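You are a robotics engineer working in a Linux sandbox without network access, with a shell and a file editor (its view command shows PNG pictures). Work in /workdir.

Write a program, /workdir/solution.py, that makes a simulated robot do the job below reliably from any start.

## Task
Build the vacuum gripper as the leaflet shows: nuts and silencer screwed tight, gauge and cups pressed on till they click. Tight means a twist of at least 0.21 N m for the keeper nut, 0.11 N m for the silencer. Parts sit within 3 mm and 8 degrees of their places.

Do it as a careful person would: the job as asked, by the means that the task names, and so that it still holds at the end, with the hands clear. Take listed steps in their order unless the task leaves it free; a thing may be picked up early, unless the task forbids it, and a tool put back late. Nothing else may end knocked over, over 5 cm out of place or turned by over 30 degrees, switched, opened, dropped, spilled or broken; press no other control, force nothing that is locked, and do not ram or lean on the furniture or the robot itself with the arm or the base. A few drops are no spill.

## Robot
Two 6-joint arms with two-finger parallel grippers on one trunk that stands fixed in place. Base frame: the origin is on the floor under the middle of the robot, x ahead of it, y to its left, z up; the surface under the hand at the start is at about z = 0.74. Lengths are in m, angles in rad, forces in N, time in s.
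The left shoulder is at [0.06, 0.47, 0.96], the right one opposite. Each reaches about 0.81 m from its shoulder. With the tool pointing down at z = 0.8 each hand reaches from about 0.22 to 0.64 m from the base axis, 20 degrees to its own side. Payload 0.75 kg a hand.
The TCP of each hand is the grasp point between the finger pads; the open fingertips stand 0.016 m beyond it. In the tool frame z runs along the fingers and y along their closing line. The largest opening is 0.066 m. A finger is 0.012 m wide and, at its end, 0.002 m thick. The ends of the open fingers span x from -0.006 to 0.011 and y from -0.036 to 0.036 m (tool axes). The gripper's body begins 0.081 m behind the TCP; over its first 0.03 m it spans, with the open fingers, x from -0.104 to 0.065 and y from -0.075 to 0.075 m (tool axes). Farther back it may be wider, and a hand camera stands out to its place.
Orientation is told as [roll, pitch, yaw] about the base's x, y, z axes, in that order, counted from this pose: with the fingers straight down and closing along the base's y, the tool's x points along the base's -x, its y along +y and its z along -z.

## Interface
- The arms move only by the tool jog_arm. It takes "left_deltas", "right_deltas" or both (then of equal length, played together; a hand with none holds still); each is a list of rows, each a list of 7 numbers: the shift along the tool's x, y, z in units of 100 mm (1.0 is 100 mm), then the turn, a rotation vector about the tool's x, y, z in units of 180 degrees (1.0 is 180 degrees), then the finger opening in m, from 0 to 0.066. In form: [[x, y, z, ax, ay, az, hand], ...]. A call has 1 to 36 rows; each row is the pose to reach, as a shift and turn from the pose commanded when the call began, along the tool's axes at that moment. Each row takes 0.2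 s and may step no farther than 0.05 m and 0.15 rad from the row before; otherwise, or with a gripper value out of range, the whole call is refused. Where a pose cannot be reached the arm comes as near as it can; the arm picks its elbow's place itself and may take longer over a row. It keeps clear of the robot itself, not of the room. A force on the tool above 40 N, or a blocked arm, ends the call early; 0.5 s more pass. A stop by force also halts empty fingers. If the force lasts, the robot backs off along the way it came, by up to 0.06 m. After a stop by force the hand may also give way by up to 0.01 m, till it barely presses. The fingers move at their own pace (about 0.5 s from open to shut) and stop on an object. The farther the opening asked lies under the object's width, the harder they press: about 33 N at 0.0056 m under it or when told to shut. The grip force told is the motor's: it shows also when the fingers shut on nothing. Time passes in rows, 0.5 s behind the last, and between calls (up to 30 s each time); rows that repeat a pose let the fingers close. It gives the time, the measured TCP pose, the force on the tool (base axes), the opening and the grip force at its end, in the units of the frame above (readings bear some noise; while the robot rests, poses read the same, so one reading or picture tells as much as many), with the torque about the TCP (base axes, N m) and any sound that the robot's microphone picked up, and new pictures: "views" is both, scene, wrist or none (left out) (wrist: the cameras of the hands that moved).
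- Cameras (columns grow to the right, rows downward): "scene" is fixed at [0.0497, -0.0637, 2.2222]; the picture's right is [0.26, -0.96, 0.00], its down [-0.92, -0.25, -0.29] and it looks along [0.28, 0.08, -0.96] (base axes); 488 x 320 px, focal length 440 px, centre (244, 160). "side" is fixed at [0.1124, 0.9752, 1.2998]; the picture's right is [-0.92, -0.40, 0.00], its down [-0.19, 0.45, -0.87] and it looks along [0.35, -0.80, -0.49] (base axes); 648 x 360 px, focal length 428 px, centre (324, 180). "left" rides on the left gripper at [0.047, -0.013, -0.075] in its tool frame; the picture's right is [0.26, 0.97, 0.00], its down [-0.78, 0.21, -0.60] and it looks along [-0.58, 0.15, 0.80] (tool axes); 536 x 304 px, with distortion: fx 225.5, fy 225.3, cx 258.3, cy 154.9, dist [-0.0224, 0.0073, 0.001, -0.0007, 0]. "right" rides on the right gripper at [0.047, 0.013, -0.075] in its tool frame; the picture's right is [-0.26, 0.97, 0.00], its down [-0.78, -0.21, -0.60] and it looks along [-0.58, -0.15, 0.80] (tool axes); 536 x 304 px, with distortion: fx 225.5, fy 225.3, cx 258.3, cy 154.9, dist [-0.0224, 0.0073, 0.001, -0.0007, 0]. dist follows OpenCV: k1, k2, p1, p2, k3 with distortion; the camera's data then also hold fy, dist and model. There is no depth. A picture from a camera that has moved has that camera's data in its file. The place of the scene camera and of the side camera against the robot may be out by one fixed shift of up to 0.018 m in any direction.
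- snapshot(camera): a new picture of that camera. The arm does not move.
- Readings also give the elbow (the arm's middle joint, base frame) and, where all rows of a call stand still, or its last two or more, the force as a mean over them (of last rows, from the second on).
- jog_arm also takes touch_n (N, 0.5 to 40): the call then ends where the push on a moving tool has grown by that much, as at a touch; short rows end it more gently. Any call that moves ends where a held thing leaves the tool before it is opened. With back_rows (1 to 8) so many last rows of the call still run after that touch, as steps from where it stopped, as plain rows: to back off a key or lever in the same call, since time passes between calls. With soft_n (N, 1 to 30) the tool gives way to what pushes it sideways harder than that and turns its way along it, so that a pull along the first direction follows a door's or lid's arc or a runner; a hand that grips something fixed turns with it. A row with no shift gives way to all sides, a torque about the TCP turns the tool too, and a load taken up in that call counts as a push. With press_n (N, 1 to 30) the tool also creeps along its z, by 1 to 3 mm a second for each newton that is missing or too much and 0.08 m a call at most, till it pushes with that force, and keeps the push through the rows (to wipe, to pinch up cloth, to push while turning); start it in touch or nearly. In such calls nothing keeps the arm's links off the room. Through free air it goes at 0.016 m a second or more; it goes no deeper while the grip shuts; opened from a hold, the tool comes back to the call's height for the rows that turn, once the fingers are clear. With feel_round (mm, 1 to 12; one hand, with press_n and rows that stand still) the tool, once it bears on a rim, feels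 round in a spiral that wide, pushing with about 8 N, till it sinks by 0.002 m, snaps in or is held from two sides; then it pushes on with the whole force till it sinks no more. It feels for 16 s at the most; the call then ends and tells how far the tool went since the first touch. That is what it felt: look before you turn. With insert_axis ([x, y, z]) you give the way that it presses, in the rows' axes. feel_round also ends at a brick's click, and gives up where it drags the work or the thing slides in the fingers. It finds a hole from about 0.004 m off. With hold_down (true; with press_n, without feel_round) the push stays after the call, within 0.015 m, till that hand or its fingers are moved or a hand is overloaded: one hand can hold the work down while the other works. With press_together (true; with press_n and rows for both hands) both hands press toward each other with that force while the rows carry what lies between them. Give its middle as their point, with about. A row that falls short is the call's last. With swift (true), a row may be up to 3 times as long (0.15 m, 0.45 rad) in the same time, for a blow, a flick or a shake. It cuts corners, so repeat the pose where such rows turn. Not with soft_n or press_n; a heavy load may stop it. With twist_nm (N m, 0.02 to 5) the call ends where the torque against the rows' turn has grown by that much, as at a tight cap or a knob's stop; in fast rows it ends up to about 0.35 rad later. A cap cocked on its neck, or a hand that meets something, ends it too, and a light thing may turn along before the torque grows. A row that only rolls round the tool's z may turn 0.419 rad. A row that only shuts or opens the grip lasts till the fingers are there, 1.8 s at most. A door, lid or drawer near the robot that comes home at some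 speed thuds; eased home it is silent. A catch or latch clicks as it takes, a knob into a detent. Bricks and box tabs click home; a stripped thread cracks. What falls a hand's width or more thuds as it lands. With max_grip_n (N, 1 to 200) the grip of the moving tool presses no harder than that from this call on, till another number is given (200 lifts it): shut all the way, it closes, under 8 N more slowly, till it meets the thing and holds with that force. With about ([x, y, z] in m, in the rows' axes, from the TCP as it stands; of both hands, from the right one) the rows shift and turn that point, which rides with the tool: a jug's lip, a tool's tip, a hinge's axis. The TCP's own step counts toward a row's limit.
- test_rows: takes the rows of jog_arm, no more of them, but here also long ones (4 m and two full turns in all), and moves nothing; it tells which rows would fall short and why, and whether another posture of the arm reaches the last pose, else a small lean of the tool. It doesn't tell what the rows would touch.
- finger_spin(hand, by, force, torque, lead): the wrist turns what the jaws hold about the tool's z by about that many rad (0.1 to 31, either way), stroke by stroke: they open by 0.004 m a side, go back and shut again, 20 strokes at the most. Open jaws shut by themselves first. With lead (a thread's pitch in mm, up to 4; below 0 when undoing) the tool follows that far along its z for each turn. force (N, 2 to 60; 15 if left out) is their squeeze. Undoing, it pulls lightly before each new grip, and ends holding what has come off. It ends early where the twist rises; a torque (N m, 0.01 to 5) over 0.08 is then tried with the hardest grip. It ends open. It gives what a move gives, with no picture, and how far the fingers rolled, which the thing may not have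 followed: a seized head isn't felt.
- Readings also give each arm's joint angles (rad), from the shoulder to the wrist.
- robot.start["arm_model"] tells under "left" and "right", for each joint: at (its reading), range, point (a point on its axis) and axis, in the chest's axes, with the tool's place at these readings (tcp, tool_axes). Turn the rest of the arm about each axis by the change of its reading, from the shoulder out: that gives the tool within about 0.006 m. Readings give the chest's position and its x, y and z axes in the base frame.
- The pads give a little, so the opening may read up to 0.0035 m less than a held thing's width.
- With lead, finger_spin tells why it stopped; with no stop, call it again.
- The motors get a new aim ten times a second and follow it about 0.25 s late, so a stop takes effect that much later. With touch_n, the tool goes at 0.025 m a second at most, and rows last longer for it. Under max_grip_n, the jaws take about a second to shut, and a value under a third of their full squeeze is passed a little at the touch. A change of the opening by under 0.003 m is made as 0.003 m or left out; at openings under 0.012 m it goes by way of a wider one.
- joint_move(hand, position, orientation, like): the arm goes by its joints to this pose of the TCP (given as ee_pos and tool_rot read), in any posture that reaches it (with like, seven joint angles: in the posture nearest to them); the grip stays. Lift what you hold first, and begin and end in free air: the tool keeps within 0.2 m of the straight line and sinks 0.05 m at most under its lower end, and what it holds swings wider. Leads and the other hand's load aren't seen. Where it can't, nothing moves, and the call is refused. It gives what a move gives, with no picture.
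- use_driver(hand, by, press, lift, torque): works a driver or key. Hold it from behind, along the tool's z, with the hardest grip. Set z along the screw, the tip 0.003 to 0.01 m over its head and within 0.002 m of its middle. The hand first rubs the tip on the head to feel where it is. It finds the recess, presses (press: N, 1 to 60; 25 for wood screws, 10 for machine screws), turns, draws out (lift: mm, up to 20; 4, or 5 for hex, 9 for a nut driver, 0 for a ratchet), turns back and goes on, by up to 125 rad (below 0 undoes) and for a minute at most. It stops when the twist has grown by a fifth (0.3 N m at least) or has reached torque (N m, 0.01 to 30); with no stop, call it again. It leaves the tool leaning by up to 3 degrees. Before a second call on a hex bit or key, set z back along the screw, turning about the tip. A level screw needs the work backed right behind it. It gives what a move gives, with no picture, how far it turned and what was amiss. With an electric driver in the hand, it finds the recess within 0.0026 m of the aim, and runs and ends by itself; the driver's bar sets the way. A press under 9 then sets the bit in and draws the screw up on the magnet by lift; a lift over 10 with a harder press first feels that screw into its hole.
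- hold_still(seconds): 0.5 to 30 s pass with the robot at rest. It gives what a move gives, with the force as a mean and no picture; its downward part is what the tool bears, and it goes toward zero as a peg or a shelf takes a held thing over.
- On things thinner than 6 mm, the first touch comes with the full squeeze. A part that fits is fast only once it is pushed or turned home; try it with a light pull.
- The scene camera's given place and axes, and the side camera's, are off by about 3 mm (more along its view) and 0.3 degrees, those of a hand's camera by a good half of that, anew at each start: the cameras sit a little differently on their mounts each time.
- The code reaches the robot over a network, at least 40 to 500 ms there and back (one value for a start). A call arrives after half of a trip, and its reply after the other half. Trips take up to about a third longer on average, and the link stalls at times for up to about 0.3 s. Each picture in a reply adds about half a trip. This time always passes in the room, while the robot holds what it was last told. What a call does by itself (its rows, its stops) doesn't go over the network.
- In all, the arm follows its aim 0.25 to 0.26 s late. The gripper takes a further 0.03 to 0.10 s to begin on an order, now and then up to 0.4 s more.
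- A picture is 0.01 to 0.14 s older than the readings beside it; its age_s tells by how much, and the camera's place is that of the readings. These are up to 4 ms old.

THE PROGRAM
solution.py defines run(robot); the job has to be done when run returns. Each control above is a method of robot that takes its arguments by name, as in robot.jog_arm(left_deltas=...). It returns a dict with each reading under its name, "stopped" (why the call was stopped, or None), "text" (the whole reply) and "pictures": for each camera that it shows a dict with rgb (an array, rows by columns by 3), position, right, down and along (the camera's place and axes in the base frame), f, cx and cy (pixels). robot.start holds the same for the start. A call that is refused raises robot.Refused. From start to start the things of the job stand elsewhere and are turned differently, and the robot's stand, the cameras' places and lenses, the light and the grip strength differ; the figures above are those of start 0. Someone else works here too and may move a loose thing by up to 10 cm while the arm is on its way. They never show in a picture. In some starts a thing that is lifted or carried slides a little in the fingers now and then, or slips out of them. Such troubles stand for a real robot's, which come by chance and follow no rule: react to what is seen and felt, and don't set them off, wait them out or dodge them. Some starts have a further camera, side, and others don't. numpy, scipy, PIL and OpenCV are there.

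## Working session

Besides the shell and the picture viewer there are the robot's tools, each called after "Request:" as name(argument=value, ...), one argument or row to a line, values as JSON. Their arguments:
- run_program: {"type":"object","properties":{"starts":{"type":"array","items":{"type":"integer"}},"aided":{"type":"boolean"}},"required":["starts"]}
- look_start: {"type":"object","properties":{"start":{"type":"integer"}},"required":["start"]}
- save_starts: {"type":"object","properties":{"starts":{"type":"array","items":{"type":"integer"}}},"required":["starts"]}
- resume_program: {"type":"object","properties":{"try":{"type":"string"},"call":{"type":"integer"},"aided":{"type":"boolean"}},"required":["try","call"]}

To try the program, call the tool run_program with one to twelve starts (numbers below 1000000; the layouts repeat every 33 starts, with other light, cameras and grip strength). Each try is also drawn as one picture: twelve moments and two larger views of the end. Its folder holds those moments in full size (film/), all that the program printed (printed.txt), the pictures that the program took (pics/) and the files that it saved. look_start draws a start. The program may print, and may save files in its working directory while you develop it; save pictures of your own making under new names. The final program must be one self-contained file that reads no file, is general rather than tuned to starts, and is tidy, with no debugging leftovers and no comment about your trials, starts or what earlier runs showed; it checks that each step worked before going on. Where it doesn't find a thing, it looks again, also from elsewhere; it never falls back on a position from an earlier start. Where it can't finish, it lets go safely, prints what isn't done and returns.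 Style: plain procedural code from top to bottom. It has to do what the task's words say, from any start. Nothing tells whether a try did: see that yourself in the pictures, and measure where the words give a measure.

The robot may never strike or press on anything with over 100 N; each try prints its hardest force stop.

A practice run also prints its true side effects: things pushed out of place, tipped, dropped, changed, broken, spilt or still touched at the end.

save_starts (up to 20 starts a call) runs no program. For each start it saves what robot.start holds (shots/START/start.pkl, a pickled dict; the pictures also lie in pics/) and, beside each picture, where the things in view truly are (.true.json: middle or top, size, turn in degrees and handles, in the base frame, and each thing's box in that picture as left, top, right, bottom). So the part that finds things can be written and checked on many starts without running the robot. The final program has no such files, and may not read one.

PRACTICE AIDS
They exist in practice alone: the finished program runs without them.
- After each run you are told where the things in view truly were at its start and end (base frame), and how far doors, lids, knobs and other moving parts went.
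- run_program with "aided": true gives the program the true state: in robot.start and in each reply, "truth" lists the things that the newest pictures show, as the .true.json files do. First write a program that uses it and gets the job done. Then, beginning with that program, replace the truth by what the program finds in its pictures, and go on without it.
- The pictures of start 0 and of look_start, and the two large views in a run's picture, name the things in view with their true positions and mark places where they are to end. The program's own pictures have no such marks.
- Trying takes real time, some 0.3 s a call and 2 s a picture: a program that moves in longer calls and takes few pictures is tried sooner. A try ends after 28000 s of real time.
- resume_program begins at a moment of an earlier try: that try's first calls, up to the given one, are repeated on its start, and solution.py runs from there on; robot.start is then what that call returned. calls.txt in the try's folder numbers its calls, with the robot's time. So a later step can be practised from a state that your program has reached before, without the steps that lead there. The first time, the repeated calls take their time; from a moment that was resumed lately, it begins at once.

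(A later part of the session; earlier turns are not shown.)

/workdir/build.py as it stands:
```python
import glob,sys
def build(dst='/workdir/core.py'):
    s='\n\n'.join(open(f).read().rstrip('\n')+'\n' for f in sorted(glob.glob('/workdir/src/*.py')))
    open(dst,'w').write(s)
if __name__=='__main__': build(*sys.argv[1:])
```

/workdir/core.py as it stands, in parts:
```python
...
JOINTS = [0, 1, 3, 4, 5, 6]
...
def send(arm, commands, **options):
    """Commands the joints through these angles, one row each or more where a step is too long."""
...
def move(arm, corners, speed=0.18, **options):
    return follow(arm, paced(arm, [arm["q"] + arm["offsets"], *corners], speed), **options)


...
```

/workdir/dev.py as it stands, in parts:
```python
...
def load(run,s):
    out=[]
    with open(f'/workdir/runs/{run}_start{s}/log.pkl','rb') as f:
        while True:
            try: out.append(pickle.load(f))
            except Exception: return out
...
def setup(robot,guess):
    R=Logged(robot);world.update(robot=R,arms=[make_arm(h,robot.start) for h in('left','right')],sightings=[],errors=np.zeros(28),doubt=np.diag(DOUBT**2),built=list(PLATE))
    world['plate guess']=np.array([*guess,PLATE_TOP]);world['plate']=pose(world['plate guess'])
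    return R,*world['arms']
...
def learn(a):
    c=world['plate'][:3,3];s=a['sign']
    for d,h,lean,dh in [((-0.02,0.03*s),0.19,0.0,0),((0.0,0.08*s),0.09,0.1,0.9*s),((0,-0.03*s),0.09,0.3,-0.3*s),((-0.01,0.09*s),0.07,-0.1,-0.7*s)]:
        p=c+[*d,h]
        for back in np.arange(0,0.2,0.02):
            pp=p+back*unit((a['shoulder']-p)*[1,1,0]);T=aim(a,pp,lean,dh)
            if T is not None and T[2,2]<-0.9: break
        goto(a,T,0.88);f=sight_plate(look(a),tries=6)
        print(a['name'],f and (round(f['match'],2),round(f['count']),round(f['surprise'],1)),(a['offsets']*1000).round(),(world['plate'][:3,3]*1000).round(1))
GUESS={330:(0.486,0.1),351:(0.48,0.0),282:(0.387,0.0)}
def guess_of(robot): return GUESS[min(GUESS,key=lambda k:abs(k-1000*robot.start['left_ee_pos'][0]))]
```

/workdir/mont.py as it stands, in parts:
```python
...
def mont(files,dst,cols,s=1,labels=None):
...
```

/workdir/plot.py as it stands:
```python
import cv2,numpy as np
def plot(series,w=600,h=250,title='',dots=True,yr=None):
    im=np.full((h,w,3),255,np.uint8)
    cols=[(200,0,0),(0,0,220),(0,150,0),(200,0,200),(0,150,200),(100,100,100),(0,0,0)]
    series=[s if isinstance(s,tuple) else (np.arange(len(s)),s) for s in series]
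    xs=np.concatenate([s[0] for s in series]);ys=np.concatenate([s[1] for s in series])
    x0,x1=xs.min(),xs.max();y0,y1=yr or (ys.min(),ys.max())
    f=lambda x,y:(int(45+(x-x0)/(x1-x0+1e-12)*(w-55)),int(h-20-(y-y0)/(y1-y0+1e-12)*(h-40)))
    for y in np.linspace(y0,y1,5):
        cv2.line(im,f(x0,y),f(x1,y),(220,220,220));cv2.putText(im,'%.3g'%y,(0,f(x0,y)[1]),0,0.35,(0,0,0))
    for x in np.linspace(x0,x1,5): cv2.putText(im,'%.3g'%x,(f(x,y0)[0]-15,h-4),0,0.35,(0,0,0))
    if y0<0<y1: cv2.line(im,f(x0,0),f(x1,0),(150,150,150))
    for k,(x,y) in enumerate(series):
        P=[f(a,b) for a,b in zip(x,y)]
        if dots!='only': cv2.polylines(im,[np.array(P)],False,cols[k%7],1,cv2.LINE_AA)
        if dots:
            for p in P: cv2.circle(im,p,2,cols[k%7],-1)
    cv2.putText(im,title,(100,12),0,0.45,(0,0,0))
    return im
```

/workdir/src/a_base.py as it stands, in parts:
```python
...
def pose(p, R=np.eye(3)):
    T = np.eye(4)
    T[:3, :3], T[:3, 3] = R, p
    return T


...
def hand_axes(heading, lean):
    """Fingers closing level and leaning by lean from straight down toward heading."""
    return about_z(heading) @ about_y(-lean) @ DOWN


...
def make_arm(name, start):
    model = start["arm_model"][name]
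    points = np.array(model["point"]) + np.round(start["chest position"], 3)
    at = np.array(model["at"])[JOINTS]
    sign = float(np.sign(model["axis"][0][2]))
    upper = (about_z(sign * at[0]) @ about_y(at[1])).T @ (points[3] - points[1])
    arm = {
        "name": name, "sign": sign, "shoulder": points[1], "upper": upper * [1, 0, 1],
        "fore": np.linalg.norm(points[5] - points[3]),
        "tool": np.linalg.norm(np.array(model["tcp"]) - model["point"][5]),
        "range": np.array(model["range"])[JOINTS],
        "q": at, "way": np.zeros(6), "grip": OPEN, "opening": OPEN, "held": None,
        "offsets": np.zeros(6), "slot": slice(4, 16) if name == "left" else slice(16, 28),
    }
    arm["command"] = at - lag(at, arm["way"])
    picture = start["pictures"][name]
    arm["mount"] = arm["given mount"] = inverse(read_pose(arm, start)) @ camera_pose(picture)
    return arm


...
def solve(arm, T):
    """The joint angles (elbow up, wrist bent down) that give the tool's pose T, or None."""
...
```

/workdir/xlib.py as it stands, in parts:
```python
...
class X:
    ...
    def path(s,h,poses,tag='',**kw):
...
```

Request:
run_program(
  starts=[0,4],
  aided=true,
)

```text
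start 0: the program ran to its end; ended at 173 s after 95 calls; force stops 0; side effects: none; picture: runs/008_start0/film.png
truly, at the start (base frame, m): bronze filter middle [0.628, 0.326, 0.755], turned 137.0 degrees; cup stem middle [0.276, 0.515, 0.765], turned -95.0 degrees; bronze filter middle [0.464, 0.302, 0.755], turned -126.0 degrees; cup stem middle [0.57, 0.592, 0.765], turned 141.0 degrees; bronze filter middle [0.332, 0.14, 0.755], turned -10.0 degrees; cup stem middle [0.392, 0.415, 0.765], turned -36.0 degrees; bronze filter middle [0.456, 0.509, 0.755], turned -3.0 degrees; cup stem middle [0.319, 0.08, 0.765], turned 104.0 degrees; keeper bar middle [0.418, -0.158, 0.745], turned 83.0 degrees; keeper bar middle [0.315, -0.249, 0.745], turned 85.0 degrees; ejector cartridge middle [0.497, 0.405, 0.756], turned 8.0 degrees; bellows cup middle [0.6, 0.092, 0.758], turned -62.0 degrees; bellows cup middle [0.667, -0.318, 0.758], turned 82.0 degrees; bellows cup middle [0.38, -0.397, 0.758], turned 1.0 degrees; bellows cup middle [0.527, -0.261, 0.758], turned -42.0 degrees; keeper nut middle [0.508, -0.102, 0.75], turned 4.0 degrees
truly, at the end (base frame, m): bronze filter middle [0.628, 0.326, 0.755], turned 137.0 degrees; cup stem middle [0.276, 0.515, 0.765], turned -95.0 degrees; bronze filter middle [0.464, 0.302, 0.755], turned -126.0 degrees; cup stem middle [0.57, 0.592, 0.765], turned 141.0 degrees; bronze filter middle [0.332, 0.14, 0.755], turned -10.0 degrees; cup stem middle [0.392, 0.415, 0.765], turned -36.0 degrees; bronze filter middle [0.456, 0.509, 0.755], turned -3.0 degrees; cup stem middle [0.319, 0.08, 0.765], turned 104.0 degrees; keeper bar middle [0.418, -0.158, 0.745], turned 83.0 degrees; keeper bar middle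 [0.315, -0.249, 0.745], turned 85.0 degrees; ejector cartridge middle [0.497, 0.405, 0.756], turned 8.0 degrees; bellows cup middle [0.6, 0.092, 0.758], turned -62.0 degrees; bellows cup middle [0.667, -0.318, 0.758], turned 82.0 degrees; bellows cup middle [0.38, -0.397, 0.758], turned 1.0 degrees; bellows cup middle [0.527, -0.261, 0.758], turned -42.0 degrees; keeper nut middle [0.508, -0.102, 0.75], turned 4.0 degrees
-2.] [6.7, -4.58, 29.76] None
 F 15 [ 0.  30.9 21.7 -0.1 10.8  0. ] [ 0.  0.  2. -2. -9.  1.] [2.52, -2.08, 22.51] None
 F 5 [ 0.  10.3  7.2 -0.   3.6  0. ] [ 0.  0.  2.  7. -9. -5.] [-3.81, 2.72, 14.09] None
 F 0 [0. 0. 0. 0. 0. 0.] [ 0.  0.  2.  0. -9.  0.] [-4.58, 4.41, 9.92] None
up [-0.2 -2.9 -1.2] [-0.3 -0.4 -0.6] [ 1. -1.  1. -1.  1.  1.] [5.7, -4.7, -3.9] None
goto [2.1 1.6 4.4] [-0.1 -0.   0.3] [ 1.  1.  1. -1. -1.  1.] [2.0, -2.4, 2.5] None
h0.025 [ 0.3  0.6 -1.2] [0.3 0.4 0.2] [ 1.  1.  1. -1. -1.  1.] [0.2, 0.2, 3.3] None
h0.015 [-0.4 -0.2 -0.3] [0.4 0.5 0. ] [ 1.  1.  1. -1. -1.  1.] [-0.2, 0.9, 3.0] None
h0.01 [ 0.3 -0.7  0.1] [ 0.4  0.4 -0. ] [ 1.  1.  1. -1. -1.  1.] [-0.2, -0.6, 1.9] None
h0.006 [-1.1 -1.1 -0.8] [ 0.8  0.4 -0.1] [ 1.  1.  1. -1. -1.  1.] [-4.6, 4.6, 1.0] None
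h0.004 [ 0.2  1.5 -0.7] [0.8 0.7 0. ] [-1.  1.  1.  1. -1. -1.] [-4.8, 4.1, 1.2] None
touch [-0.3  0.2  0.6] [0.5 0.9 0.1] [ 1.  1.  1.  1. -1.  1.] [-6.1, 6.2, 5.5] None
 F 5 [ 0.  11.   7.2  1.2  3.8  0. ] [-1.  2.  0.  2. -5. -2.] [-1.74, 2.2, 12.85] None
 F 10 [ 0.  22.  14.3  2.5  7.6  0. ] [ 0.  0.  0.  0. -5.  3.] [-1.69, 3.14, 15.95] None
 F 15 [ 0.  32.9 21.5  3.7 11.3  0. ] [ 0.  0.  2. -1. -5.  5.] [2.02, -0.79, 22.03] None
 F 20 [ 0.  43.9 28.6  4.9 15.1  0. ] [ 0.  0.  2. -1. -5.  5.] [4.73, -2.82, 26.45] None
 F 25 [ 0.  54.9 35.8  6.2 18.9  0. ] [-1. -1.  3. -1. -7.  5.] [9.45, -8.55, 31.97] None
 F 15 [ 0.  32.9 21.5  3.7 11.3  0. ] [-1. -1.  3.  0. -8.  3.] [4.95, -3.41, 22.89] None
 F 5 [ 0.  11.   7.2  1.2  3.8  0. ] [ 0.  0.  2.  0. -7.  3.] [-5.34, 6.48, 12.46] None
 F 0 [0. 0. 0. 0. 0. 0.] [ 0.  0.  2.  0. -7.  3.] [-6.77, 7.97, 7.19] None
 F 5 [ 0.  11.   7.2  1.2  1.9  0. ] [ 0.  0.  2.  0. -8.  3.] [0.35, 0.6, 12.61] None
 F 10 [ 0.  22.  14.3  2.5  3.8  0. ] [ 0.  0.  2.  0. -8.  3.] [-1.25, 3.09, 17.35] None
 F 15 [ 0.  32.9 21.5  3.7  5.7  0. ] [  0.  -1.   5.  -1. -12.   5.] [4.02, -2.16, 24.05] None
 F 20 [ 0.  43.9 28.6  4.9  7.6  0. ] [  0.  -1.   7.  -1. -12.   5.] [0.62, 0.88, 26.89] None
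 F 25 [ 0.  54.9 35.8  6.2  9.5  0. ] [ -1.  -1.   7.  -1. -14.   3.] [2.78, -0.88, 32.07] None
 F 15 [ 0.  32.9 21.5  3.7  5.7  0. ] [  0.  -1.   7.  -1. -14.   5.] [-2.62, 3.69, 22.13] None
 F 5 [ 0.  11.   7.2  1.2  1.9  0. ] [  0.  -1.   5.  -1. -12.   5.] [-6.28, 7.26, 11.17] None
 F 0 [0. 0. 0. 0. 0. 0.] [  0.   0.   3.  -1. -10.   5.] [-6.41, 7.75, 6.2] None
up [ 0.1  0.4 -1. ] [-0.4  0.5  0.2] [-1. -1.  1.  1.  1. -1.] [6.3, -5.6, -3.9] None

start 4: the program ran to its end; ended at 161 s after 95 calls; force stops 0; side effects: none; picture: runs/008_start4/film.png
truly, at the start (base frame, m): bronze filter middle [0.374, 0.07, 0.755], turned 49.0 degrees; cup stem middle [0.45, 0.368, 0.765], turned -172.0 degrees; bronze filter middle [0.486, 0.223, 0.755], turned -84.0 degrees; cup stem middle [0.51, 0.449, 0.765], turned -121.0 degrees; bronze filter middle [0.331, 0.186, 0.755], turned 26.0 degrees; cup stem middle [0.609, -0.005, 0.765], turned 114.0 degrees; bronze filter middle [0.282, 0.147, 0.755], turned 94.0 degrees; cup stem middle [0.293, 0.075, 0.765], turned -118.0 degrees; keeper bar middle [0.435, -0.431, 0.745], turned 116.0 degrees; keeper bar middle [0.339, -0.349, 0.745], turned 94.0 degrees; ejector cartridge middle [0.413, 0.233, 0.756], turned -60.0 degrees; bellows cup middle [0.494, -0.271, 0.758], turned 166.0 degrees; bellows cup middle [0.667, -0.378, 0.758], turned 129.0 degrees; bellows cup middle [0.603, -0.095, 0.758], turned 57.0 degrees; bellows cup middle [0.304, -0.101, 0.758], turned 1.0 degrees; keeper nut middle [0.587, -0.309, 0.75], turned 5.0 degrees
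truly, at the end (base frame, m): bronze filter middle [0.374, 0.07, 0.755], turned 49.0 degrees; cup stem middle [0.45, 0.368, 0.765], turned -172.0 degrees; bronze filter middle [0.486, 0.223, 0.755], turned -84.0 degrees; cup stem middle [0.51, 0.449, 0.765], turned -121.0 degrees; bronze filter middle [0.331, 0.186, 0.755], turned 26.0 degrees; cup stem middle [0.609, -0.005, 0.765], turned 114.0 degrees; bronze filter middle [0.282, 0.147, 0.755], turned 94.0 degrees; cup stem middle [0.293, 0.075, 0.765], turned -118.0 degrees; keeper bar middle [0.435, -0.431, 0.745], turned 116.0 degrees; keeper bar middle [0.339, -0.349, 0.745], turned 94.0 degrees; ejector cartridge middle [0.413, 0.233, 0.756], turned -60.0 degrees; bellows cup middle [0.494, -0.271, 0.758], turned 166.0 degrees; bellows cup middle [0.667, -0.378, 0.758], turned 129.0 degrees; bellows cup middle [0.603, -0.095, 0.758], turned 57.0 degrees; bellows cup middle [0.304, -0.101, 0.758], turned 1.0 degrees; keeper nut middle [0.587, -0.309, 0.75], turned 5.0 degrees
] [7.71, -8.57, 28.74] None
 F 15 [ 0.  34.1 23.4  0.  10.7 -0. ] [ 0. -2.  6.  0. -7. -5.] [1.1, -2.32, 17.85] None
 F 5 [ 0.  11.4  7.8  0.   3.6 -0. ] [ 0.  0.  0. -3.  2. -1.] [-4.2, 4.34, 12.15] None
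 F 0 [0. 0. 0. 0. 0. 0.] [ 0.  0. -1. -3.  3. -1.] [-6.09, 5.65, 5.8] None
up [-1.2  2.6 -4.4] [1.  0.7 0.4] [-1. -1.  1.  1.  1. -1.] [0.8, 0.2, -5.1] None
goto [ 1.  -3.4  6.1] [-0.9 -0.8 -0.5] [ 1.  1.  1. -1. -1.  1.] [1.1, -2.4, 3.1] None
h0.025 [ 0.3  2.2 -5. ] [0.6 0.4 0.1] [-1.  1.  1. -1. -1.  1.] [-9.7, 10.3, 0.8] None
h0.015 [-1.7  0.1 -0.7] [0.7 0.6 0.3] [ 1.  1.  1. -1. -1.  1.] [-9.2, 11.1, 1.8] None
h0.01 [ 2.8 -1.4  5. ] [-0.  -0.1 -0.3] [-1.  1.  1. -1. -1. -1.] [0.6, -1.6, 2.3] None
h0.006 [-2.   1.1 -3.3] [0.9 0.8 0.2] [ 1.  1.  1. -1.  1.  1.] [-8.9, 10.2, 0.6] None
h0.004 [ 0.6 -0.1 -0.8] [0.6 0.5 0.3] [-1.  1.  1. -1. -1. -1.] [-3.9, 5.9, 1.4] None
touch [ 2.6 -2.6  2.3] [-0.1 -0.1  0.1] [-1.  1.  1. -1. -1. -1.] [2.4, -4.7, 8.8] None
 F 5 [ 0.  12.2  7.9  1.7  4.8 -0. ] [0. 0. 0. 0. 0. 0.] [-0.79, 0.2, 9.67] None
 F 10 [ 0.  24.4 15.8  3.3  9.5 -0. ] [ 0.  0.  2.  4. -1. -4.] [2.4, -4.04, 14.36] None
 F 15 [ 0.  36.7 23.8  5.  14.3 -0. ] [ -2.  -8.  18.   4. -15.  -4.] [12.07, -14.5, 18.06] None
 F 20 [ 0.  48.9 31.7  6.6 19.1 -0. ] [ 0. -7. 14.  4. -3.  0.] [3.98, -4.7, 20.95] None
 F 25 [ 0.  61.1 39.6  8.3 23.8 -0. ] [ 0. -3.  7.  4.  7.  0.] [-0.83, 0.75, 23.06] None
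 F 15 [ 0.  36.7 23.8  5.  14.3 -0. ] [ 0.  4. -7.  6. 20. -4.] [-2.16, 0.91, 20.48] None
 F 5 [ 0.  12.2  7.9  1.7  4.8 -0. ] [ -2.   5. -10.   4.  18. -11.] [-5.58, 4.68, 13.6] None
 F 0 [0. 0. 0. 0. 0. 0.] [ -2.   5. -10.   4.  11.  -7.] [-3.06, 2.67, 5.54] None
 F 5 [ 0.  12.2  7.9  1.7  2.4 -0. ] [ -2.   4.  -9.   7.   9. -11.] [2.75, -5.0, 12.43] None
 F 10 [ 0.  24.4 15.8  3.3  4.8 -0. ] [-2. -2.  5.  6. -5. -6.] [7.26, -10.14, 16.14] None
 F 15 [ 0.  36.7 23.8  5.   7.1 -0. ] [ -2.  -5.  12.   6. -10.  -7.] [1.32, -1.89, 16.7] None
 F 20 [ 0.  48.9 31.7  6.6  9.5 -0. ] [  0. -10.  25.   0. -21.   1.] [12.32, -15.68, 22.79] None
 F 25 [ 0.  61.1 39.6  8.3 11.9 -0. ] [  0. -12.  30.   0. -26.   0.] [14.86, -18.12, 28.38] None
 F 15 [ 0.  36.7 23.8  5.   7.1 -0. ] [-2. -7. 16.  4. -8. -4.] [1.32, -1.45, 16.98] None
 F 5 [ 0.  12.2  7.9  1.7  2.4 -0. ] [-2. -7. 14.  4. -3. -4.] [-3.64, 4.07, 8.99] None
 F 0 [0. 0. 0. 0. 0. 0.] [-2. -7. 12.  2. -3. -4.] [1.26, -2.22, 7.33] None
up [-1.5  0.8 -0.3] [-0.1  0.1 -0.3] [ 1. -1.  1.  1.  1. -1.] [4.8, -4.8, -3.5] None
```

```bash
cd /workdir; grep -v '^ F' runs/008_start0/printed.txt | head -32; grep -v '^ F' runs/008_start4/printed.txt | head -26; grep '^ F' runs/008_start0/printed.txt | sed -n '1,8p;17,24p'
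```

```text
right (np.float64(0.8), 170, np.float64(0.9)) [  1.   2.   5. -48.  13.   4.] [488.6  93.8 787. ]
right (np.float64(0.82), 124, np.float64(2.8)) [ 14.   5.   4. -58.  10.  21.] [482.   97.7 786.9]
right (np.float64(0.74), 221, np.float64(3.3)) [  9.   7.   1. -57.  15.  16.] [484.4  95.8 786.7]
right (np.float64(0.73), 205, np.float64(3.5)) [  7.   7.   3. -54.  16.  13.] [484.4  95.5 786.7]
left (np.float64(0.9), 167, np.float64(1.2)) [ -9.  -1.  -4.  54. -16.  -1.] [484.7  95.2 786.7]
left (np.float64(0.92), 138, np.float64(1.8)) [ -8.  -2.  -5.  57. -16.  -3.] [485.9  94.4 786.8]
left (np.float64(0.83), 183, np.float64(0.7)) [ -8.  -3.  -3.  59. -17.  -4.] [485.8  94.5 786.9]
left (np.float64(0.78), 213, np.float64(8.1)) [-11.   5. -11.  64. -15. -11.] [487.2  93.8 786.5]
goto [ 0.8 -0.8  1.7] [-0.2 -0.4  0.1] [ 1.  1.  1.  1. -1. -1.] [2.3, -1.4, 2.1] None
h0.025 [-0.9  0.4 -1.5] [ 0.4  0.4 -0.2] [ 1.  1.  1.  1. -1. -1.] [0.4, 0.3, 2.9] None
h0.015 [-0.8  0.3 -1. ] [0.5 0.6 0.2] [ 1.  1.  1.  1. -1.  1.] [-3.7, 1.3, 2.2] None
h0.01 [ 0.7 -0.7  1.3] [ 0.3  0.3 -0.1] [ 1.  1.  1.  1. -1. -1.] [-0.4, 0.3, 2.9] None
h0.006 [ 0.3 -1.2  1.6] [ 0.2  0.5 -0.4] [ 1.  1.  1.  1. -1. -1.] [2.1, -0.8, 3.0] None
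h0.004 [-0.3  0.4 -1.4] [0.7 0.7 0.1] [ 1.  1.  1. -1. -1.  1.] [-1.9, 0.9, 2.4] None
touch [-1.1 -0.1 -1.1] [ 0.6  1.  -0.2] [ 1.  1.  1.  1. -1. -1.] [-1.9, 1.5, 12.3] None
up [-1.7  0.2 -2.8] [ 0.3  0.5 -0.1] [ 1. -1.  1.  1.  1. -1.] [7.3, -5.4, -3.8] None
goto [ 1.  -0.9  4. ] [-0.1 -0.3  0. ] [ 1.  1.  1. -1. -1.  1.] [2.6, -2.0, 4.0] None
h0.025 [-1.1 -0.5 -0.8] [0.  0.5 0.2] [ 1.  1.  1.  1. -1. -1.] [-2.0, 0.6, 1.3] None
h0.015 [-0.2 -0.7 -0.2] [ 0.4  0.2 -0.4] [ 1.  1.  1. -1. -1. -1.] [-0.5, -0.9, 3.3] None
h0.01 [-1.2  0.3 -0.9] [ 0.6  0.7 -0.2] [ 1.  1.  1. -1. -1.  1.] [-3.5, 1.4, 3.6] None
h0.006 [-0.8  0.2 -0.4] [0.4 0.8 0.4] [ 1.  1.  1. -1. -1.  1.] [-2.4, 2.4, 3.9] None
h0.004 [ 0.  -0.2 -0.7] [0.4 0.5 0.2] [ 1.  1.  1.  1. -1. -1.] [-2.8, 2.5, 3.1] None
touch [ 1.1 -2.2  1.2] [ 0.   0.  -0.3] [ 1.  1.  1.  1. -1. -1.] [-4.1, 3.7, 9.9] None
up [-0.2 -2.9 -1.2] [-0.3 -0.4 -0.6] [ 1. -1.  1. -1.  1.  1.] [5.7, -4.7, -3.9] None
goto [2.1 1.6 4.4] [-0.1 -0.   0.3] [ 1.  1.  1. -1. -1.  1.] [2.0, -2.4, 2.5] None
h0.025 [ 0.3  0.6 -1.2] [0.3 0.4 0.2] [ 1.  1.  1. -1. -1.  1.] [0.2, 0.2, 3.3] None
h0.015 [-0.4 -0.2 -0.3] [0.4 0.5 0. ] [ 1.  1.  1. -1. -1.  1.] [-0.2, 0.9, 3.0] None
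h0.01 [ 0.3 -0.7  0.1] [ 0.4  0.4 -0. ] [ 1.  1.  1. -1. -1.  1.] [-0.2, -0.6, 1.9] None
h0.006 [-1.1 -1.1 -0.8] [ 0.8  0.4 -0.1] [ 1.  1.  1. -1. -1.  1.] [-4.6, 4.6, 1.0] None
h0.004 [ 0.2  1.5 -0.7] [0.8 0.7 0. ] [-1.  1.  1.  1. -1. -1.] [-4.8, 4.1, 1.2] None
touch [-0.3  0.2  0.6] [0.5 0.9 0.1] [ 1.  1.  1.  1. -1.  1.] [-6.1, 6.2, 5.5] None
up [ 0.1  0.4 -1. ] [-0.4  0.5  0.2] [-1. -1.  1.  1.  1. -1.] [6.3, -5.6, -3.9] None
right (np.float64(0.88), 115, np.float64(0.7)) [  8.  -1.   3. -21.  15. -12.] [480.5   4.7 786.9]
right (np.float64(0.87), 182, np.float64(1.5)) [  6.  -4.   3. -19.  24. -14.] [479.4   0.3 787. ]
right (np.float64(0.73), 142, np.float64(1.2)) [  5.  -4.   2. -21.  26. -14.] [480.   -1.7 787. ]
right (np.float64(0.78), 245, np.float64(2.7)) [  7.  -2.   2. -20.  23. -14.] [479.9  -0.8 786.8]
left (np.float64(0.89), 129, np.float64(3.3)) [ 27.   1.   3. -68.  11. -32.] [479.   -0.1 786.7]
left (np.float64(0.88), 174, np.float64(1.0)) [ 23.  -1.   5. -59.  14. -37.] [478.4   0.4 786.6]
left (np.float64(0.87), 154, np.float64(3.5)) [ 23.  -0.   8. -59.  11. -39.] [479.1  -0.1 786.3]
left (np.float64(0.78), 207, np.float64(3.4)) [ 22.  -1.  12. -57.  11. -43.] [478.9   0.2 786.1]
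goto [ 1.2  1.8 -0.2] [-0.2 -0.3  0. ] [ 1.  1.  1.  1. -1. -1.] [1.4, -1.1, 2.2] None
h0.025 [-0.8  1.3 -4.3] [0.4 0.4 0.5] [ 1.  1.  1.  1. -1.  1.] [-11.9, 11.0, 0.8] None
h0.015 [0.1 1.1 0.7] [ 0.5  0.4 -0.3] [ 1.  1.  1.  1. -1. -1.] [-11.1, 10.4, 0.8] None
h0.01 [-0.  -0.4 -0.4] [0.5 0.3 0.1] [ 1.  1.  1.  1. -1.  1.] [-10.8, 10.1, 0.4] None
h0.006 [2.1 0.1 0.4] [0.4 0.4 0.2] [-1.  1.  1.  1. -1. -1.] [-12.2, 10.0, 1.1] None
h0.004 [1.5 0.2 1.9] [ 0.4  0.6 -0.1] [ 1.  1.  1.  1.  1. -1.] [-1.8, 1.1, 1.2] None
touch [ 1.2  0.5 -1.4] [ 0.7  0.8 -0.1] [ 1.  1.  1. -1. -1.  1.] [0.0, 0.2, 7.4] None
up [-2.7  1.4 -4.6] [ 0.9  0.5 -0.1] [ 1. -1.  1.  1.  1.  1.] [0.3, 1.0, -3.9] None
goto [ 2.6 -5.7  9.3] [-0.9 -0.8 -0.2] [ 1.  1.  1.  1. -1. -1.] [1.3, -0.9, 3.4] None
h0.025 [ 0.5  3.3 -1.1] [0.6 0.8 0.1] [-1.  1.  1. -1.  1.  1.] [-0.4, -1.2, 2.0] None
h0.015 [-0.9  0.6 -1.6] [0.7 0.6 0.2] [ 1.  1.  1. -1. -1.  1.] [-1.3, 2.7, 2.5] None
h0.01 [-0.7  0.  -2.9] [0.6 0.6 0. ] [-1.  1.  1.  1. -1. -1.] [-0.9, 0.0, 2.2] None
h0.006 [ 0.3 -0.8  1.8] [ 0.3  0.4 -0. ] [-1.  1.  1.  1. -1. -1.] [-4.2, 3.2, 2.6] None
h0.004 [ 0.4 -1.   0.3] [ 0.3  0.3 -0.1] [-1.  1.  1. -1. -1.  1.] [-1.7, 1.2, 3.8] None
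touch [ 1.1 -1.   1.8] [0.1 0.3 0.3] [-1.  1.  1. -1. -1.  1.] [-4.5, 4.3, 6.2] None
up [-1.2  2.6 -4.4] [1.  0.7 0.4] [-1. -1.  1.  1.  1. -1.] [0.8, 0.2, -5.1] None
goto [ 1.  -3.4  6.1] [-0.9 -0.8 -0.5] [ 1.  1.  1. -1. -1.  1.] [1.1, -2.4, 3.1] None
h0.025 [ 0.3  2.2 -5. ] [0.6 0.4 0.1] [-1.  1.  1. -1. -1.  1.] [-9.7, 10.3, 0.8] None
 F 5 [ 0.   9.9  5.9 -0.  -0.5 -0. ] [ 0.  0.  0.  2. -1. -2.] [-5.42, 5.14, 13.57] None
 F 10 [ 0.  19.8 11.8 -0.  -1.  -0. ] [ 0. -2.  2.  2. -3. -2.] [-1.3, 1.82, 20.22] None
 F 15 [ 0.  29.7 17.6 -0.1 -1.5 -0. ] [ 0. -2.  2.  2. -3. -2.] [-3.89, 3.71, 21.68] None
 F 20 [ 0.  39.6 23.5 -0.1 -1.9 -0. ] [-2. -2.  4.  2. -5. -2.] [3.3, -1.41, 29.71] None
 F 25 [ 0.  49.5 29.4 -0.1 -2.4 -0. ] [-2. -2.  4.  2. -5. -2.] [2.89, -0.08, 33.74] None
 F 15 [ 0.  29.7 17.6 -0.1 -1.5 -0. ] [-2. -2.  4.  2. -5. -2.] [-0.73, 1.27, 27.13] None
 F 5 [ 0.   9.9  5.9 -0.  -0.5 -0. ] [0. 0. 0. 0. 0. 0.] [-5.0, 4.74, 14.11] None
 F 0 [0. 0. 0. 0. 0. 0.] [ 0.  3. -5.  2.  4.  0.] [-10.18, 8.43, 8.11] None
 F 5 [ 0.  10.3  7.2 -0.   7.2  0. ] [ 2.  0.  0. -7. -4.  7.] [-2.59, 2.49, 13.11] None
 F 10 [ 0.  20.6 14.5 -0.  14.4  0. ] [ 2.  0.  0. -7. -4.  7.] [-0.19, 0.83, 17.75] None
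 F 15 [ 0.  30.9 21.7 -0.1 21.7  0. ] [ 0. -2.  0.  3. -4. -4.] [2.79, -1.4, 21.73] None
 F 20 [ 0.  41.2 28.9 -0.1 28.9  0. ] [ 0. -2.  2. -2. -2.  1.] [3.89, -2.45, 24.35] None
 F 25 [ 0.  51.5 36.1 -0.1 36.1  0. ] [ 0. -2.  2.  1. -2. -2.] [8.98, -6.67, 28.04] None
 F 15 [ 0.  30.9 21.7 -0.1 21.7  0. ] [ 0. -2.  0.  0. -2.  0.] [1.74, -1.17, 20.31] None
 F 5 [ 0.  10.3  7.2 -0.   7.2  0. ] [ 2.  0.  0. -9. -2.  8.] [-1.47, 1.32, 14.09] None
 F 0 [0. 0. 0. 0. 0. 0.] [ 0.  0.  0.  0. -6.  0.] [-2.41, 2.25, 9.45] None
```

```bash
cd /workdir; cat > solution.py <<'E'
import sys;sys.path.insert(0,'/workdir')
from dev import *
def run(robot):
    np.set_printoptions(precision=1,suppress=True,linewidth=170)
    R,L,Rt=setup(robot,guess_of(robot))
    a=L;out=open('out.txt','w')
    move(a,[np.array([0.2,0.55,1.1,0.1,1.1,0.1])])
    move(a,[np.array([0.2,0.65,1.1,0.1,1.1,0.1])])
    for j,d,n in [(5,0.001,24),(4,0.002,20),(1,0.003,24),(0,0.001,20),(3,0.002,16),(4,0.0,8)]:
        q0=a['q'].copy();Q=[]
        for k in range(n):
            c=a['command'].copy();c[j]+=d;r=send(a,[c]);Q.append(a['q']-q0)
        print('joint',j,d,file=out)
        for row in np.array(Q).T: print('  ',' '.join('%3d'%round(x*1000) for x in row),file=out)
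    print(r['text'],file=out)
    out.close()
E
```

```text
(no output)
```

Request:
run_program(
  starts=[4],
)

```text
start 4: the program ran to its end; ended at 105 s after 114 calls; force stops 0; side effects: none; picture: runs/009_start4/film.png
truly, at the start (base frame, m): bronze filter middle [0.374, 0.07, 0.755], turned 49.0 degrees; cup stem middle [0.45, 0.368, 0.765], turned -172.0 degrees; bronze filter middle [0.486, 0.223, 0.755], turned -84.0 degrees; cup stem middle [0.51, 0.449, 0.765], turned -121.0 degrees; bronze filter middle [0.331, 0.186, 0.755], turned 26.0 degrees; cup stem middle [0.609, -0.005, 0.765], turned 114.0 degrees; bronze filter middle [0.282, 0.147, 0.755], turned 94.0 degrees; cup stem middle [0.293, 0.075, 0.765], turned -118.0 degrees; keeper bar middle [0.435, -0.431, 0.745], turned 116.0 degrees; keeper bar middle [0.339, -0.349, 0.745], turned 94.0 degrees; ejector cartridge middle [0.413, 0.233, 0.756], turned -60.0 degrees; bellows cup middle [0.494, -0.271, 0.758], turned 166.0 degrees; bellows cup middle [0.667, -0.378, 0.758], turned 129.0 degrees; bellows cup middle [0.603, -0.095, 0.758], turned 57.0 degrees; bellows cup middle [0.304, -0.101, 0.758], turned 1.0 degrees; keeper nut middle [0.587, -0.309, 0.75], turned 5.0 degrees
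truly, at the end (base frame, m): bronze filter middle [0.374, 0.07, 0.755], turned 49.0 degrees; cup stem middle [0.45, 0.368, 0.765], turned -172.0 degrees; bronze filter middle [0.486, 0.223, 0.755], turned -84.0 degrees; cup stem middle [0.51, 0.449, 0.765], turned -121.0 degrees; bronze filter middle [0.331, 0.186, 0.755], turned 26.0 degrees; cup stem middle [0.609, -0.005, 0.765], turned 114.0 degrees; bronze filter middle [0.282, 0.147, 0.755], turned 94.0 degrees; cup stem middle [0.293, 0.075, 0.765], turned -118.0 degrees; keeper bar middle [0.435, -0.431, 0.745], turned 116.0 degrees; keeper bar middle [0.339, -0.349, 0.745], turned 94.0 degrees; ejector cartridge middle [0.413, 0.233, 0.756], turned -60.0 degrees; bellows cup middle [0.494, -0.271, 0.758], turned 166.0 degrees; bellows cup middle [0.667, -0.378, 0.758], turned 129.0 degrees; bellows cup middle [0.603, -0.095, 0.758], turned 57.0 degrees; bellows cup middle [0.304, -0.101, 0.758], turned 1.0 degrees; keeper nut middle [0.587, -0.309, 0.75], turned 5.0 degrees
```

```bash
cd /workdir; cat runs/009_start4/out.txt
```

```text
joint 5 0.001
     0   0   0   0   0   0   0   0   0   0   0   0   0   0   0   0   0  -2  -2  -2  -2  -2  -2  -2
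     3   3   3   7   7   8   8   8  10  10  10  10  10  12  12  12  12  12  12  12  12  12  13  13
     0  -2  -2  -4  -4  -6  -6  -7  -7  -9  -9 -11 -11 -11 -11 -11 -11 -13 -13 -13 -13 -13 -13 -13
     0   0   0   0   0   0   0   0   0   0   0   0   0   0   0   0   0   0   0   0   0   0   0   0
     0   0   0   0   0   0   0   0   0   0   0   0   2   0   0   0   0   0   0   0   0   0   0  -2
     0   0   0   6   6   6   6   6   6   6   9   9   9  11  13  13  13  16  16  16  18  18  18  25
joint 4 0.002
     0   0   0   0   0   0   0   0   0   0   0   0   0   0   0   0   0   0   0   0
     0   0   0   0   0   0   0   2   2   2   2   2   2   2   2   2   2   2   2   2
     0  -5  -5  -5   2   4   2   2   2   2   0   2   2   2   2   2   0   0   7   9
     0   3   3   3   3  -3  -2  -2   2   2   2   2   2   2   2   5   5   5   5   5
     0  13  13  13   9  13  13  13  25  25  23  23  23  23  23  35  37  37  32  37
     0   0   0   0   0   2   2   2   2   2   2   2   2   2   2   2   2   2   2   2
joint 1 0.003
     0   0   0   2   2   2   2   2   2   2   2   2   2   2   2   3   3   3   3   3   3   3   3   3
     0   2   2   2   5  12  14  14  18  23  23  26  28  32  40  44  46  49  54  58  60  61  65  68
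    -2  -2  -2  -2  -2  -5  -5  -5  -3  -7  -7  -5  -5  -5 -14 -16 -16 -16 -16 -17 -17 -17 -17 -17
     0   0   0  -7  -3  -3  -5  -5  -7  -5  -5  -7  -5  -2  -5  -5  -5  -2  -5  -5  -5  -2  -3  -3
     0   0   0  -2   0   5   5  -2  -4   5   0   2   3   3  12  12  10  10  12  12  10   7  10  10
     0   0   0   1   1   1   1   1   1   1   1   1   1   1   3   3   3   1   3   3   3   1   1   1
joint 0 0.001
     0   0   2   2   2   4   4   4   6   6   7   7   9   9  11  16  16  16  18  18
     0   0   0   0   0   0   2   4   4   4   4   4   4   4   6   6   6   6   6   6
     0   1   1   1   1   1   0  -2  -4  -4  -4  -4  -4  -4  -4  -4  -4  -4  -4  -4
     0   0  -2  -2  -2  -2  -2   3   3   3   3   3   3   3   3  -2  -2  -2  -2  -2
    -1  -3  -3  -3  -3  -3  -3   4   4   4   4   4   4   4   4   6   6   6   6   4
     0   0   2   2   2   4   6  -1  -1  -1  -1  -1  -1   0   2   2   2   2   2   2
joint 3 0.002
     0   2   2   2   2   2   3   3   3   3   5   5   5   7   7   7
     0   0   0   0   1   1   1   1   1   1   1   1   1   1   3   3
     0   0   0  -2  -2  -2   0   0   0  -3  -3  -3  -3  -5  -5  -5
     0   0   0   7   7   7   7  16  16  16  16  23  23  23  23  30
     0   0   0   0   0   0   0  -2   0   3   3   2   2   2   2   3
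     0   4   4   4   4   4   4   4   4   4   5   4   5   5   5   4
joint 4 0.0
     0  -2  -2  -2  -2  -2  -2  -2
     0   0   0   0   0   0   0   0
     0   0   0   0   0   0   0   0
     0   0   0   0   0   0   0   0
    -1  -1  -1  -1  -1  -1  -1  -1
     0   0   0   0   0   0   0   0
time_s: 104.7
left_ee_pos: [0.6143, 0.3194, 0.8786]
left_tool_rot: [-0.148, -0.164, -0.04]
left_force: [-1.8, 1.2, 1.4]
left_mean force: [-1.27, 0.24, 1.08]
left_ft_torque: [0.02, 0.09, 0.0]
left_opening: 0.066
left_grasp_force: 0.0
left_joint angles: [0.225, 0.733, 0.0, 1.07, 0.126, 1.154, 0.133]
left_elbow: [0.2992, 0.4151, 1.143]
right_ee_pos: [0.4231, -0.3319, 1.051]
right_tool_rot: [-0.007, 0.01, 0.002]
right_force: [-0.5, -0.2, -0.1]
right_mean force: [0.03, -0.13, 0.05]
right_ft_torque: [-0.03, -0.03, 0.01]
right_opening: 0.066
right_grasp_force: 0.0
right_joint angles: [0.365, 0.105, 0.0, 1.47, -0.002, 1.578, 0.361]
right_elbow: [0.1451, -0.4378, 1.252]
left joints allow a turn about the tool's z of: [3.142, -2.793]
chest position: [0.0, 0.0001, 0.96]
chest axes: [[1.0, 0.0, 0.0], [0.0, 1.0, 0.0], [0.0, 0.0, 1.0]]
```

```bash
cd /workdir; cat > solution.py <<'E'
import sys;sys.path.insert(0,'/workdir')
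from dev import *
def run(robot):
    R,L,Rt=setup(robot,guess_of(robot))
    which=list(GUESS.values()).index(guess_of(robot))
    for a in(L,Rt):
        move(a,[solve(a,pose([0.42,a['sign']*0.42,0.95],hand_axes(0,0)))])
    robot.hold_still(seconds=15)
    sweeps=[[(3,0.001),(4,0.001)],[(4,0.001),(5,0.001)],[(0,0.0002),(1,0.0002)]][which]
    for k in range(130):
        rows=[]
        for j,d in sweeps:
            r=[0.0]*6+[0.066];r[j]=(d*10 if j<3 else d/np.pi)*(1 if k<90 else -1);rows.append([r])
        R.jog_arm(left_deltas=rows[0],right_deltas=rows[1])
E
```

```text
(no output)
```

Request:
run_program(
  starts=[0,4,12],
)

```text
start 0: the program crashed; ended at 0 s after 0 calls; force stops 0; side effects: none; picture: runs/010_start0/film.png
truly, at the start (base frame, m): bronze filter middle [0.628, 0.326, 0.755], turned 137.0 degrees; cup stem middle [0.276, 0.515, 0.765], turned -95.0 degrees; bronze filter middle [0.464, 0.302, 0.755], turned -126.0 degrees; cup stem middle [0.57, 0.592, 0.765], turned 141.0 degrees; bronze filter middle [0.332, 0.14, 0.755], turned -10.0 degrees; cup stem middle [0.392, 0.415, 0.765], turned -36.0 degrees; bronze filter middle [0.456, 0.509, 0.755], turned -3.0 degrees; cup stem middle [0.319, 0.08, 0.765], turned 104.0 degrees; keeper bar middle [0.418, -0.158, 0.745], turned 83.0 degrees; keeper bar middle [0.315, -0.249, 0.745], turned 85.0 degrees; ejector cartridge middle [0.497, 0.405, 0.756], turned 8.0 degrees; bellows cup middle [0.6, 0.092, 0.758], turned -62.0 degrees; bellows cup middle [0.667, -0.318, 0.758], turned 82.0 degrees; bellows cup middle [0.38, -0.397, 0.758], turned 1.0 degrees; bellows cup middle [0.527, -0.261, 0.758], turned -42.0 degrees; keeper nut middle [0.508, -0.102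, 0.75], turned 4.0 degrees
truly, at the end (base frame, m): bronze filter middle [0.628, 0.326, 0.755], turned 137.0 degrees; cup stem middle [0.276, 0.515, 0.765], turned -95.0 degrees; bronze filter middle [0.464, 0.302, 0.755], turned -126.0 degrees; cup stem middle [0.57, 0.592, 0.765], turned 141.0 degrees; bronze filter middle [0.332, 0.14, 0.755], turned -10.0 degrees; cup stem middle [0.392, 0.415, 0.765], turned -36.0 degrees; bronze filter middle [0.456, 0.509, 0.755], turned -3.0 degrees; cup stem middle [0.319, 0.08, 0.765], turned 104.0 degrees; keeper bar middle [0.418, -0.158, 0.745], turned 83.0 degrees; keeper bar middle [0.315, -0.249, 0.745], turned 85.0 degrees; ejector cartridge middle [0.497, 0.405, 0.756], turned 8.0 degrees; bellows cup middle [0.6, 0.092, 0.758], turned -62.0 degrees; bellows cup middle [0.667, -0.318, 0.758], turned 82.0 degrees; bellows cup middle [0.38, -0.397, 0.758], turned 1.0 degrees; bellows cup middle [0.527, -0.261, 0.758], turned -42.0 degrees; keeper nut middle [0.508, -0.102, 0.75], turned 4.0 degrees
Traceback (most recent call last):
  File "solution.py", line 7, in run
    move(a,[solve(a,pose([0.42,a['sign']*0.42,0.95],hand_axes(0,0)))])
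    ~~~~^^^^^^^^^^^^^^^^^^^^^^^^^^^^^^^^^^^^^^^^^^^^^^^^^^^^^^^^^^^^^^
  File "/workdir/core.py", line 488, in move
    return follow(arm, paced(arm, [arm["q"] + arm["offsets"], *corners], speed), **options)
                       ~~~~~^^^^^^^^^^^^^^^^^^^^^^^^^^^^^^^^^^^^^^^^^^^^^^^^^^^
  File "/workdir/core.py", line 476, in paced
    fine = np.vstack([np.linspace(a, b, 12)[1:] for a, b in zip(corners, corners[1:])])
                      ~~~~~~~~~~~^^^^^^^^^^
TypeError: unsupported operand type(s) for -: 'NoneType' and 'float'

start 4: the program crashed; ended at 0 s after 0 calls; force stops 0; side effects: none; picture: runs/010_start4/film.png
truly, at the start (base frame, m): bronze filter middle [0.374, 0.07, 0.755], turned 49.0 degrees; cup stem middle [0.45, 0.368, 0.765], turned -172.0 degrees; bronze filter middle [0.486, 0.223, 0.755], turned -84.0 degrees; cup stem middle [0.51, 0.449, 0.765], turned -121.0 degrees; bronze filter middle [0.331, 0.186, 0.755], turned 26.0 degrees; cup stem middle [0.609, -0.005, 0.765], turned 114.0 degrees; bronze filter middle [0.282, 0.147, 0.755], turned 94.0 degrees; cup stem middle [0.293, 0.075, 0.765], turned -118.0 degrees; keeper bar middle [0.435, -0.431, 0.745], turned 116.0 degrees; keeper bar middle [0.339, -0.349, 0.745], turned 94.0 degrees; ejector cartridge middle [0.413, 0.233, 0.756], turned -60.0 degrees; bellows cup middle [0.494, -0.271, 0.758], turned 166.0 degrees; bellows cup middle [0.667, -0.378, 0.758], turned 129.0 degrees; bellows cup middle [0.603, -0.095, 0.758], turned 57.0 degrees; bellows cup middle [0.304, -0.101, 0.758], turned 1.0 degrees; keeper nut middle [0.587, -0.309, 0.75], turned 5.0 degrees
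truly, at the end (base frame, m): bronze filter middle [0.374, 0.07, 0.755], turned 49.0 degrees; cup stem middle [0.45, 0.368, 0.765], turned -172.0 degrees; bronze filter middle [0.486, 0.223, 0.755], turned -84.0 degrees; cup stem middle [0.51, 0.449, 0.765], turned -121.0 degrees; bronze filter middle [0.331, 0.186, 0.755], turned 26.0 degrees; cup stem middle [0.609, -0.005, 0.765], turned 114.0 degrees; bronze filter middle [0.282, 0.147, 0.755], turned 94.0 degrees; cup stem middle [0.293, 0.075, 0.765], turned -118.0 degrees; keeper bar middle [0.435, -0.431, 0.745], turned 116.0 degrees; keeper bar middle [0.339, -0.349, 0.745], turned 94.0 degrees; ejector cartridge middle [0.413, 0.233, 0.756], turned -60.0 degrees; bellows cup middle [0.494, -0.271, 0.758], turned 166.0 degrees; bellows cup middle [0.667, -0.378, 0.758], turned 129.0 degrees; bellows cup middle [0.603, -0.095, 0.758], turned 57.0 degrees; bellows cup middle [0.304, -0.101, 0.758], turned 1.0 degrees; keeper nut middle [0.587, -0.309, 0.75], turned 5.0 degrees
Traceback (most recent call last):
  File "solution.py", line 7, in run
    move(a,[solve(a,pose([0.42,a['sign']*0.42,0.95],hand_axes(0,0)))])
    ~~~~^^^^^^^^^^^^^^^^^^^^^^^^^^^^^^^^^^^^^^^^^^^^^^^^^^^^^^^^^^^^^^
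  File "/workdir/core.py", line 488, in move
    return follow(arm, paced(arm, [arm["q"] + arm["offsets"], *corners], speed), **options)
                       ~~~~~^^^^^^^^^^^^^^^^^^^^^^^^^^^^^^^^^^^^^^^^^^^^^^^^^^^
  File "/workdir/core.py", line 476, in paced
    fine = np.vstack([np.linspace(a, b, 12)[1:] for a, b in zip(corners, corners[1:])])
                      ~~~~~~~~~~~^^^^^^^^^^
TypeError: unsupported operand type(s) for -: 'NoneType' and 'float'

start 12: the program crashed; ended at 0 s after 0 calls; force stops 0; side effects: none; picture: runs/010_start12/film.png
truly, at the start (base frame, m): bronze filter middle [0.505, 0.286, 0.755], turned -66.0 degrees; cup stem middle [0.285, 0.245, 0.765], turned -120.0 degrees; bronze filter middle [0.461, 0.391, 0.759], turned 18.0 degrees; cup stem middle [0.495, 0.019, 0.765], turned -77.0 degrees; bronze filter middle [0.524, 0.107, 0.755], turned -83.0 degrees; cup stem middle [0.196, 0.121, 0.765], turned 62.0 degrees; bronze filter middle [0.546, 0.498, 0.755], turned -67.0 degrees; cup stem middle [0.599, 0.266, 0.765], turned 73.0 degrees; keeper bar middle [0.368, -0.307, 0.745], turned 75.0 degrees; keeper bar middle [0.218, -0.239, 0.745], turned -99.0 degrees; ejector cartridge middle [0.194, 0.185, 0.756], turned -25.0 degrees; bellows cup middle [0.535, -0.395, 0.758], turned 112.0 degrees; bellows cup middle [0.451, -0.274, 0.758], turned -175.0 degrees; bellows cup middle [0.22, -0.032, 0.758], turned 87.0 degrees; bellows cup middle [0.446, -0.524, 0.758], turned -9.0 degrees; keeper nut middle [0.512, -0.098, 0.75], turned 174.0 degrees
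truly, at the end (base frame, m): bronze filter middle [0.505, 0.286, 0.755], turned -66.0 degrees; cup stem middle [0.285, 0.245, 0.765], turned -120.0 degrees; bronze filter middle [0.461, 0.391, 0.759], turned 18.0 degrees; cup stem middle [0.495, 0.019, 0.765], turned -77.0 degrees; bronze filter middle [0.524, 0.107, 0.755], turned -83.0 degrees; cup stem middle [0.196, 0.121, 0.765], turned 62.0 degrees; bronze filter middle [0.546, 0.498, 0.755], turned -67.0 degrees; cup stem middle [0.599, 0.266, 0.765], turned 73.0 degrees; keeper bar middle [0.368, -0.307, 0.745], turned 75.0 degrees; keeper bar middle [0.218, -0.239, 0.745], turned -99.0 degrees; ejector cartridge middle [0.194, 0.185, 0.756], turned -25.0 degrees; bellows cup middle [0.535, -0.395, 0.758], turned 112.0 degrees; bellows cup middle [0.451, -0.274, 0.758], turned -175.0 degrees; bellows cup middle [0.22, -0.032, 0.758], turned 87.0 degrees; bellows cup middle [0.446, -0.524, 0.758], turned -9.0 degrees; keeper nut middle [0.512, -0.098, 0.75], turned 174.0 degrees
Traceback (most recent call last):
  File "solution.py", line 7, in run
    move(a,[solve(a,pose([0.42,a['sign']*0.42,0.95],hand_axes(0,0)))])
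    ~~~~^^^^^^^^^^^^^^^^^^^^^^^^^^^^^^^^^^^^^^^^^^^^^^^^^^^^^^^^^^^^^^
  File "/workdir/core.py", line 488, in move
    return follow(arm, paced(arm, [arm["q"] + arm["offsets"], *corners], speed), **options)
                       ~~~~~^^^^^^^^^^^^^^^^^^^^^^^^^^^^^^^^^^^^^^^^^^^^^^^^^^^
  File "/workdir/core.py", line 476, in paced
    fine = np.vstack([np.linspace(a, b, 12)[1:] for a, b in zip(corners, corners[1:])])
                      ~~~~~~~~~~~^^^^^^^^^^
TypeError: unsupported operand type(s) for -: 'NoneType' and 'float'
```

```bash
cd /workdir; cat > /tmp/f.py <<'E'
import sys;sys.path.insert(0,'/workdir')
from dev import *
import plot,mont
ims=[]
for s in(0,4,12):
    L=load('010',s)[-130:]
    for h in('left','right'):
        q=np.array([e['r'][h+'_joint angles'] for e in L])[:,JOINTS];q=(q-q[0])*1000
        rot=np.array([e['r'][h+'_tool_rot'] for e in L]);rot=(rot-rot[0])*1000
        p=np.array([e['r'][h+'_ee_pos'] for e in L]);p=(p-p[0])*1000
        ims+=[plot.plot(list(q.T),620,260,f'{s} {h} joints (blue,red,green,magenta,ochre,grey)',dots=False),plot.plot(list(rot.T),620,260,'rot',dots=False),plot.plot(list(p.T),620,260,'pos',dots=False)]
mont.mont(ims,'v/a.png',3,1,['']*18)
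E
python /tmp/f.py
```

```text
(no output)
```

```bash
cd /workdir; sed -i 's/"name": name, "sign": sign,/"name": name, "sign": sign, "side": float(np.sign(points[1][1])),/' src/a_base.py; python build.py; sed -i "s/a\['sign'\]/a['side']/" solution.py; sed -i "s/s=a\['sign'\]/s=a['side']/" dev.py; sed -i "s/'010'/'011'/" /tmp/f.py; python -c "
from dev import *
import geo
for h in('left','right'):
    a=make_arm(h,geo.load(0));print(a['sign'],a['side'],solve(a,pose([0.42,a['side']*0.42,0.95],hand_axes(0,0))))"
```

```text
-1.0 1.0 [ 0.13800602  0.0764892   1.85114321 -0.          1.21396025  0.13800602]
1.0 -1.0 [0.13800602 0.07666932 1.85129753 0.         1.2136258  0.13800602]
```

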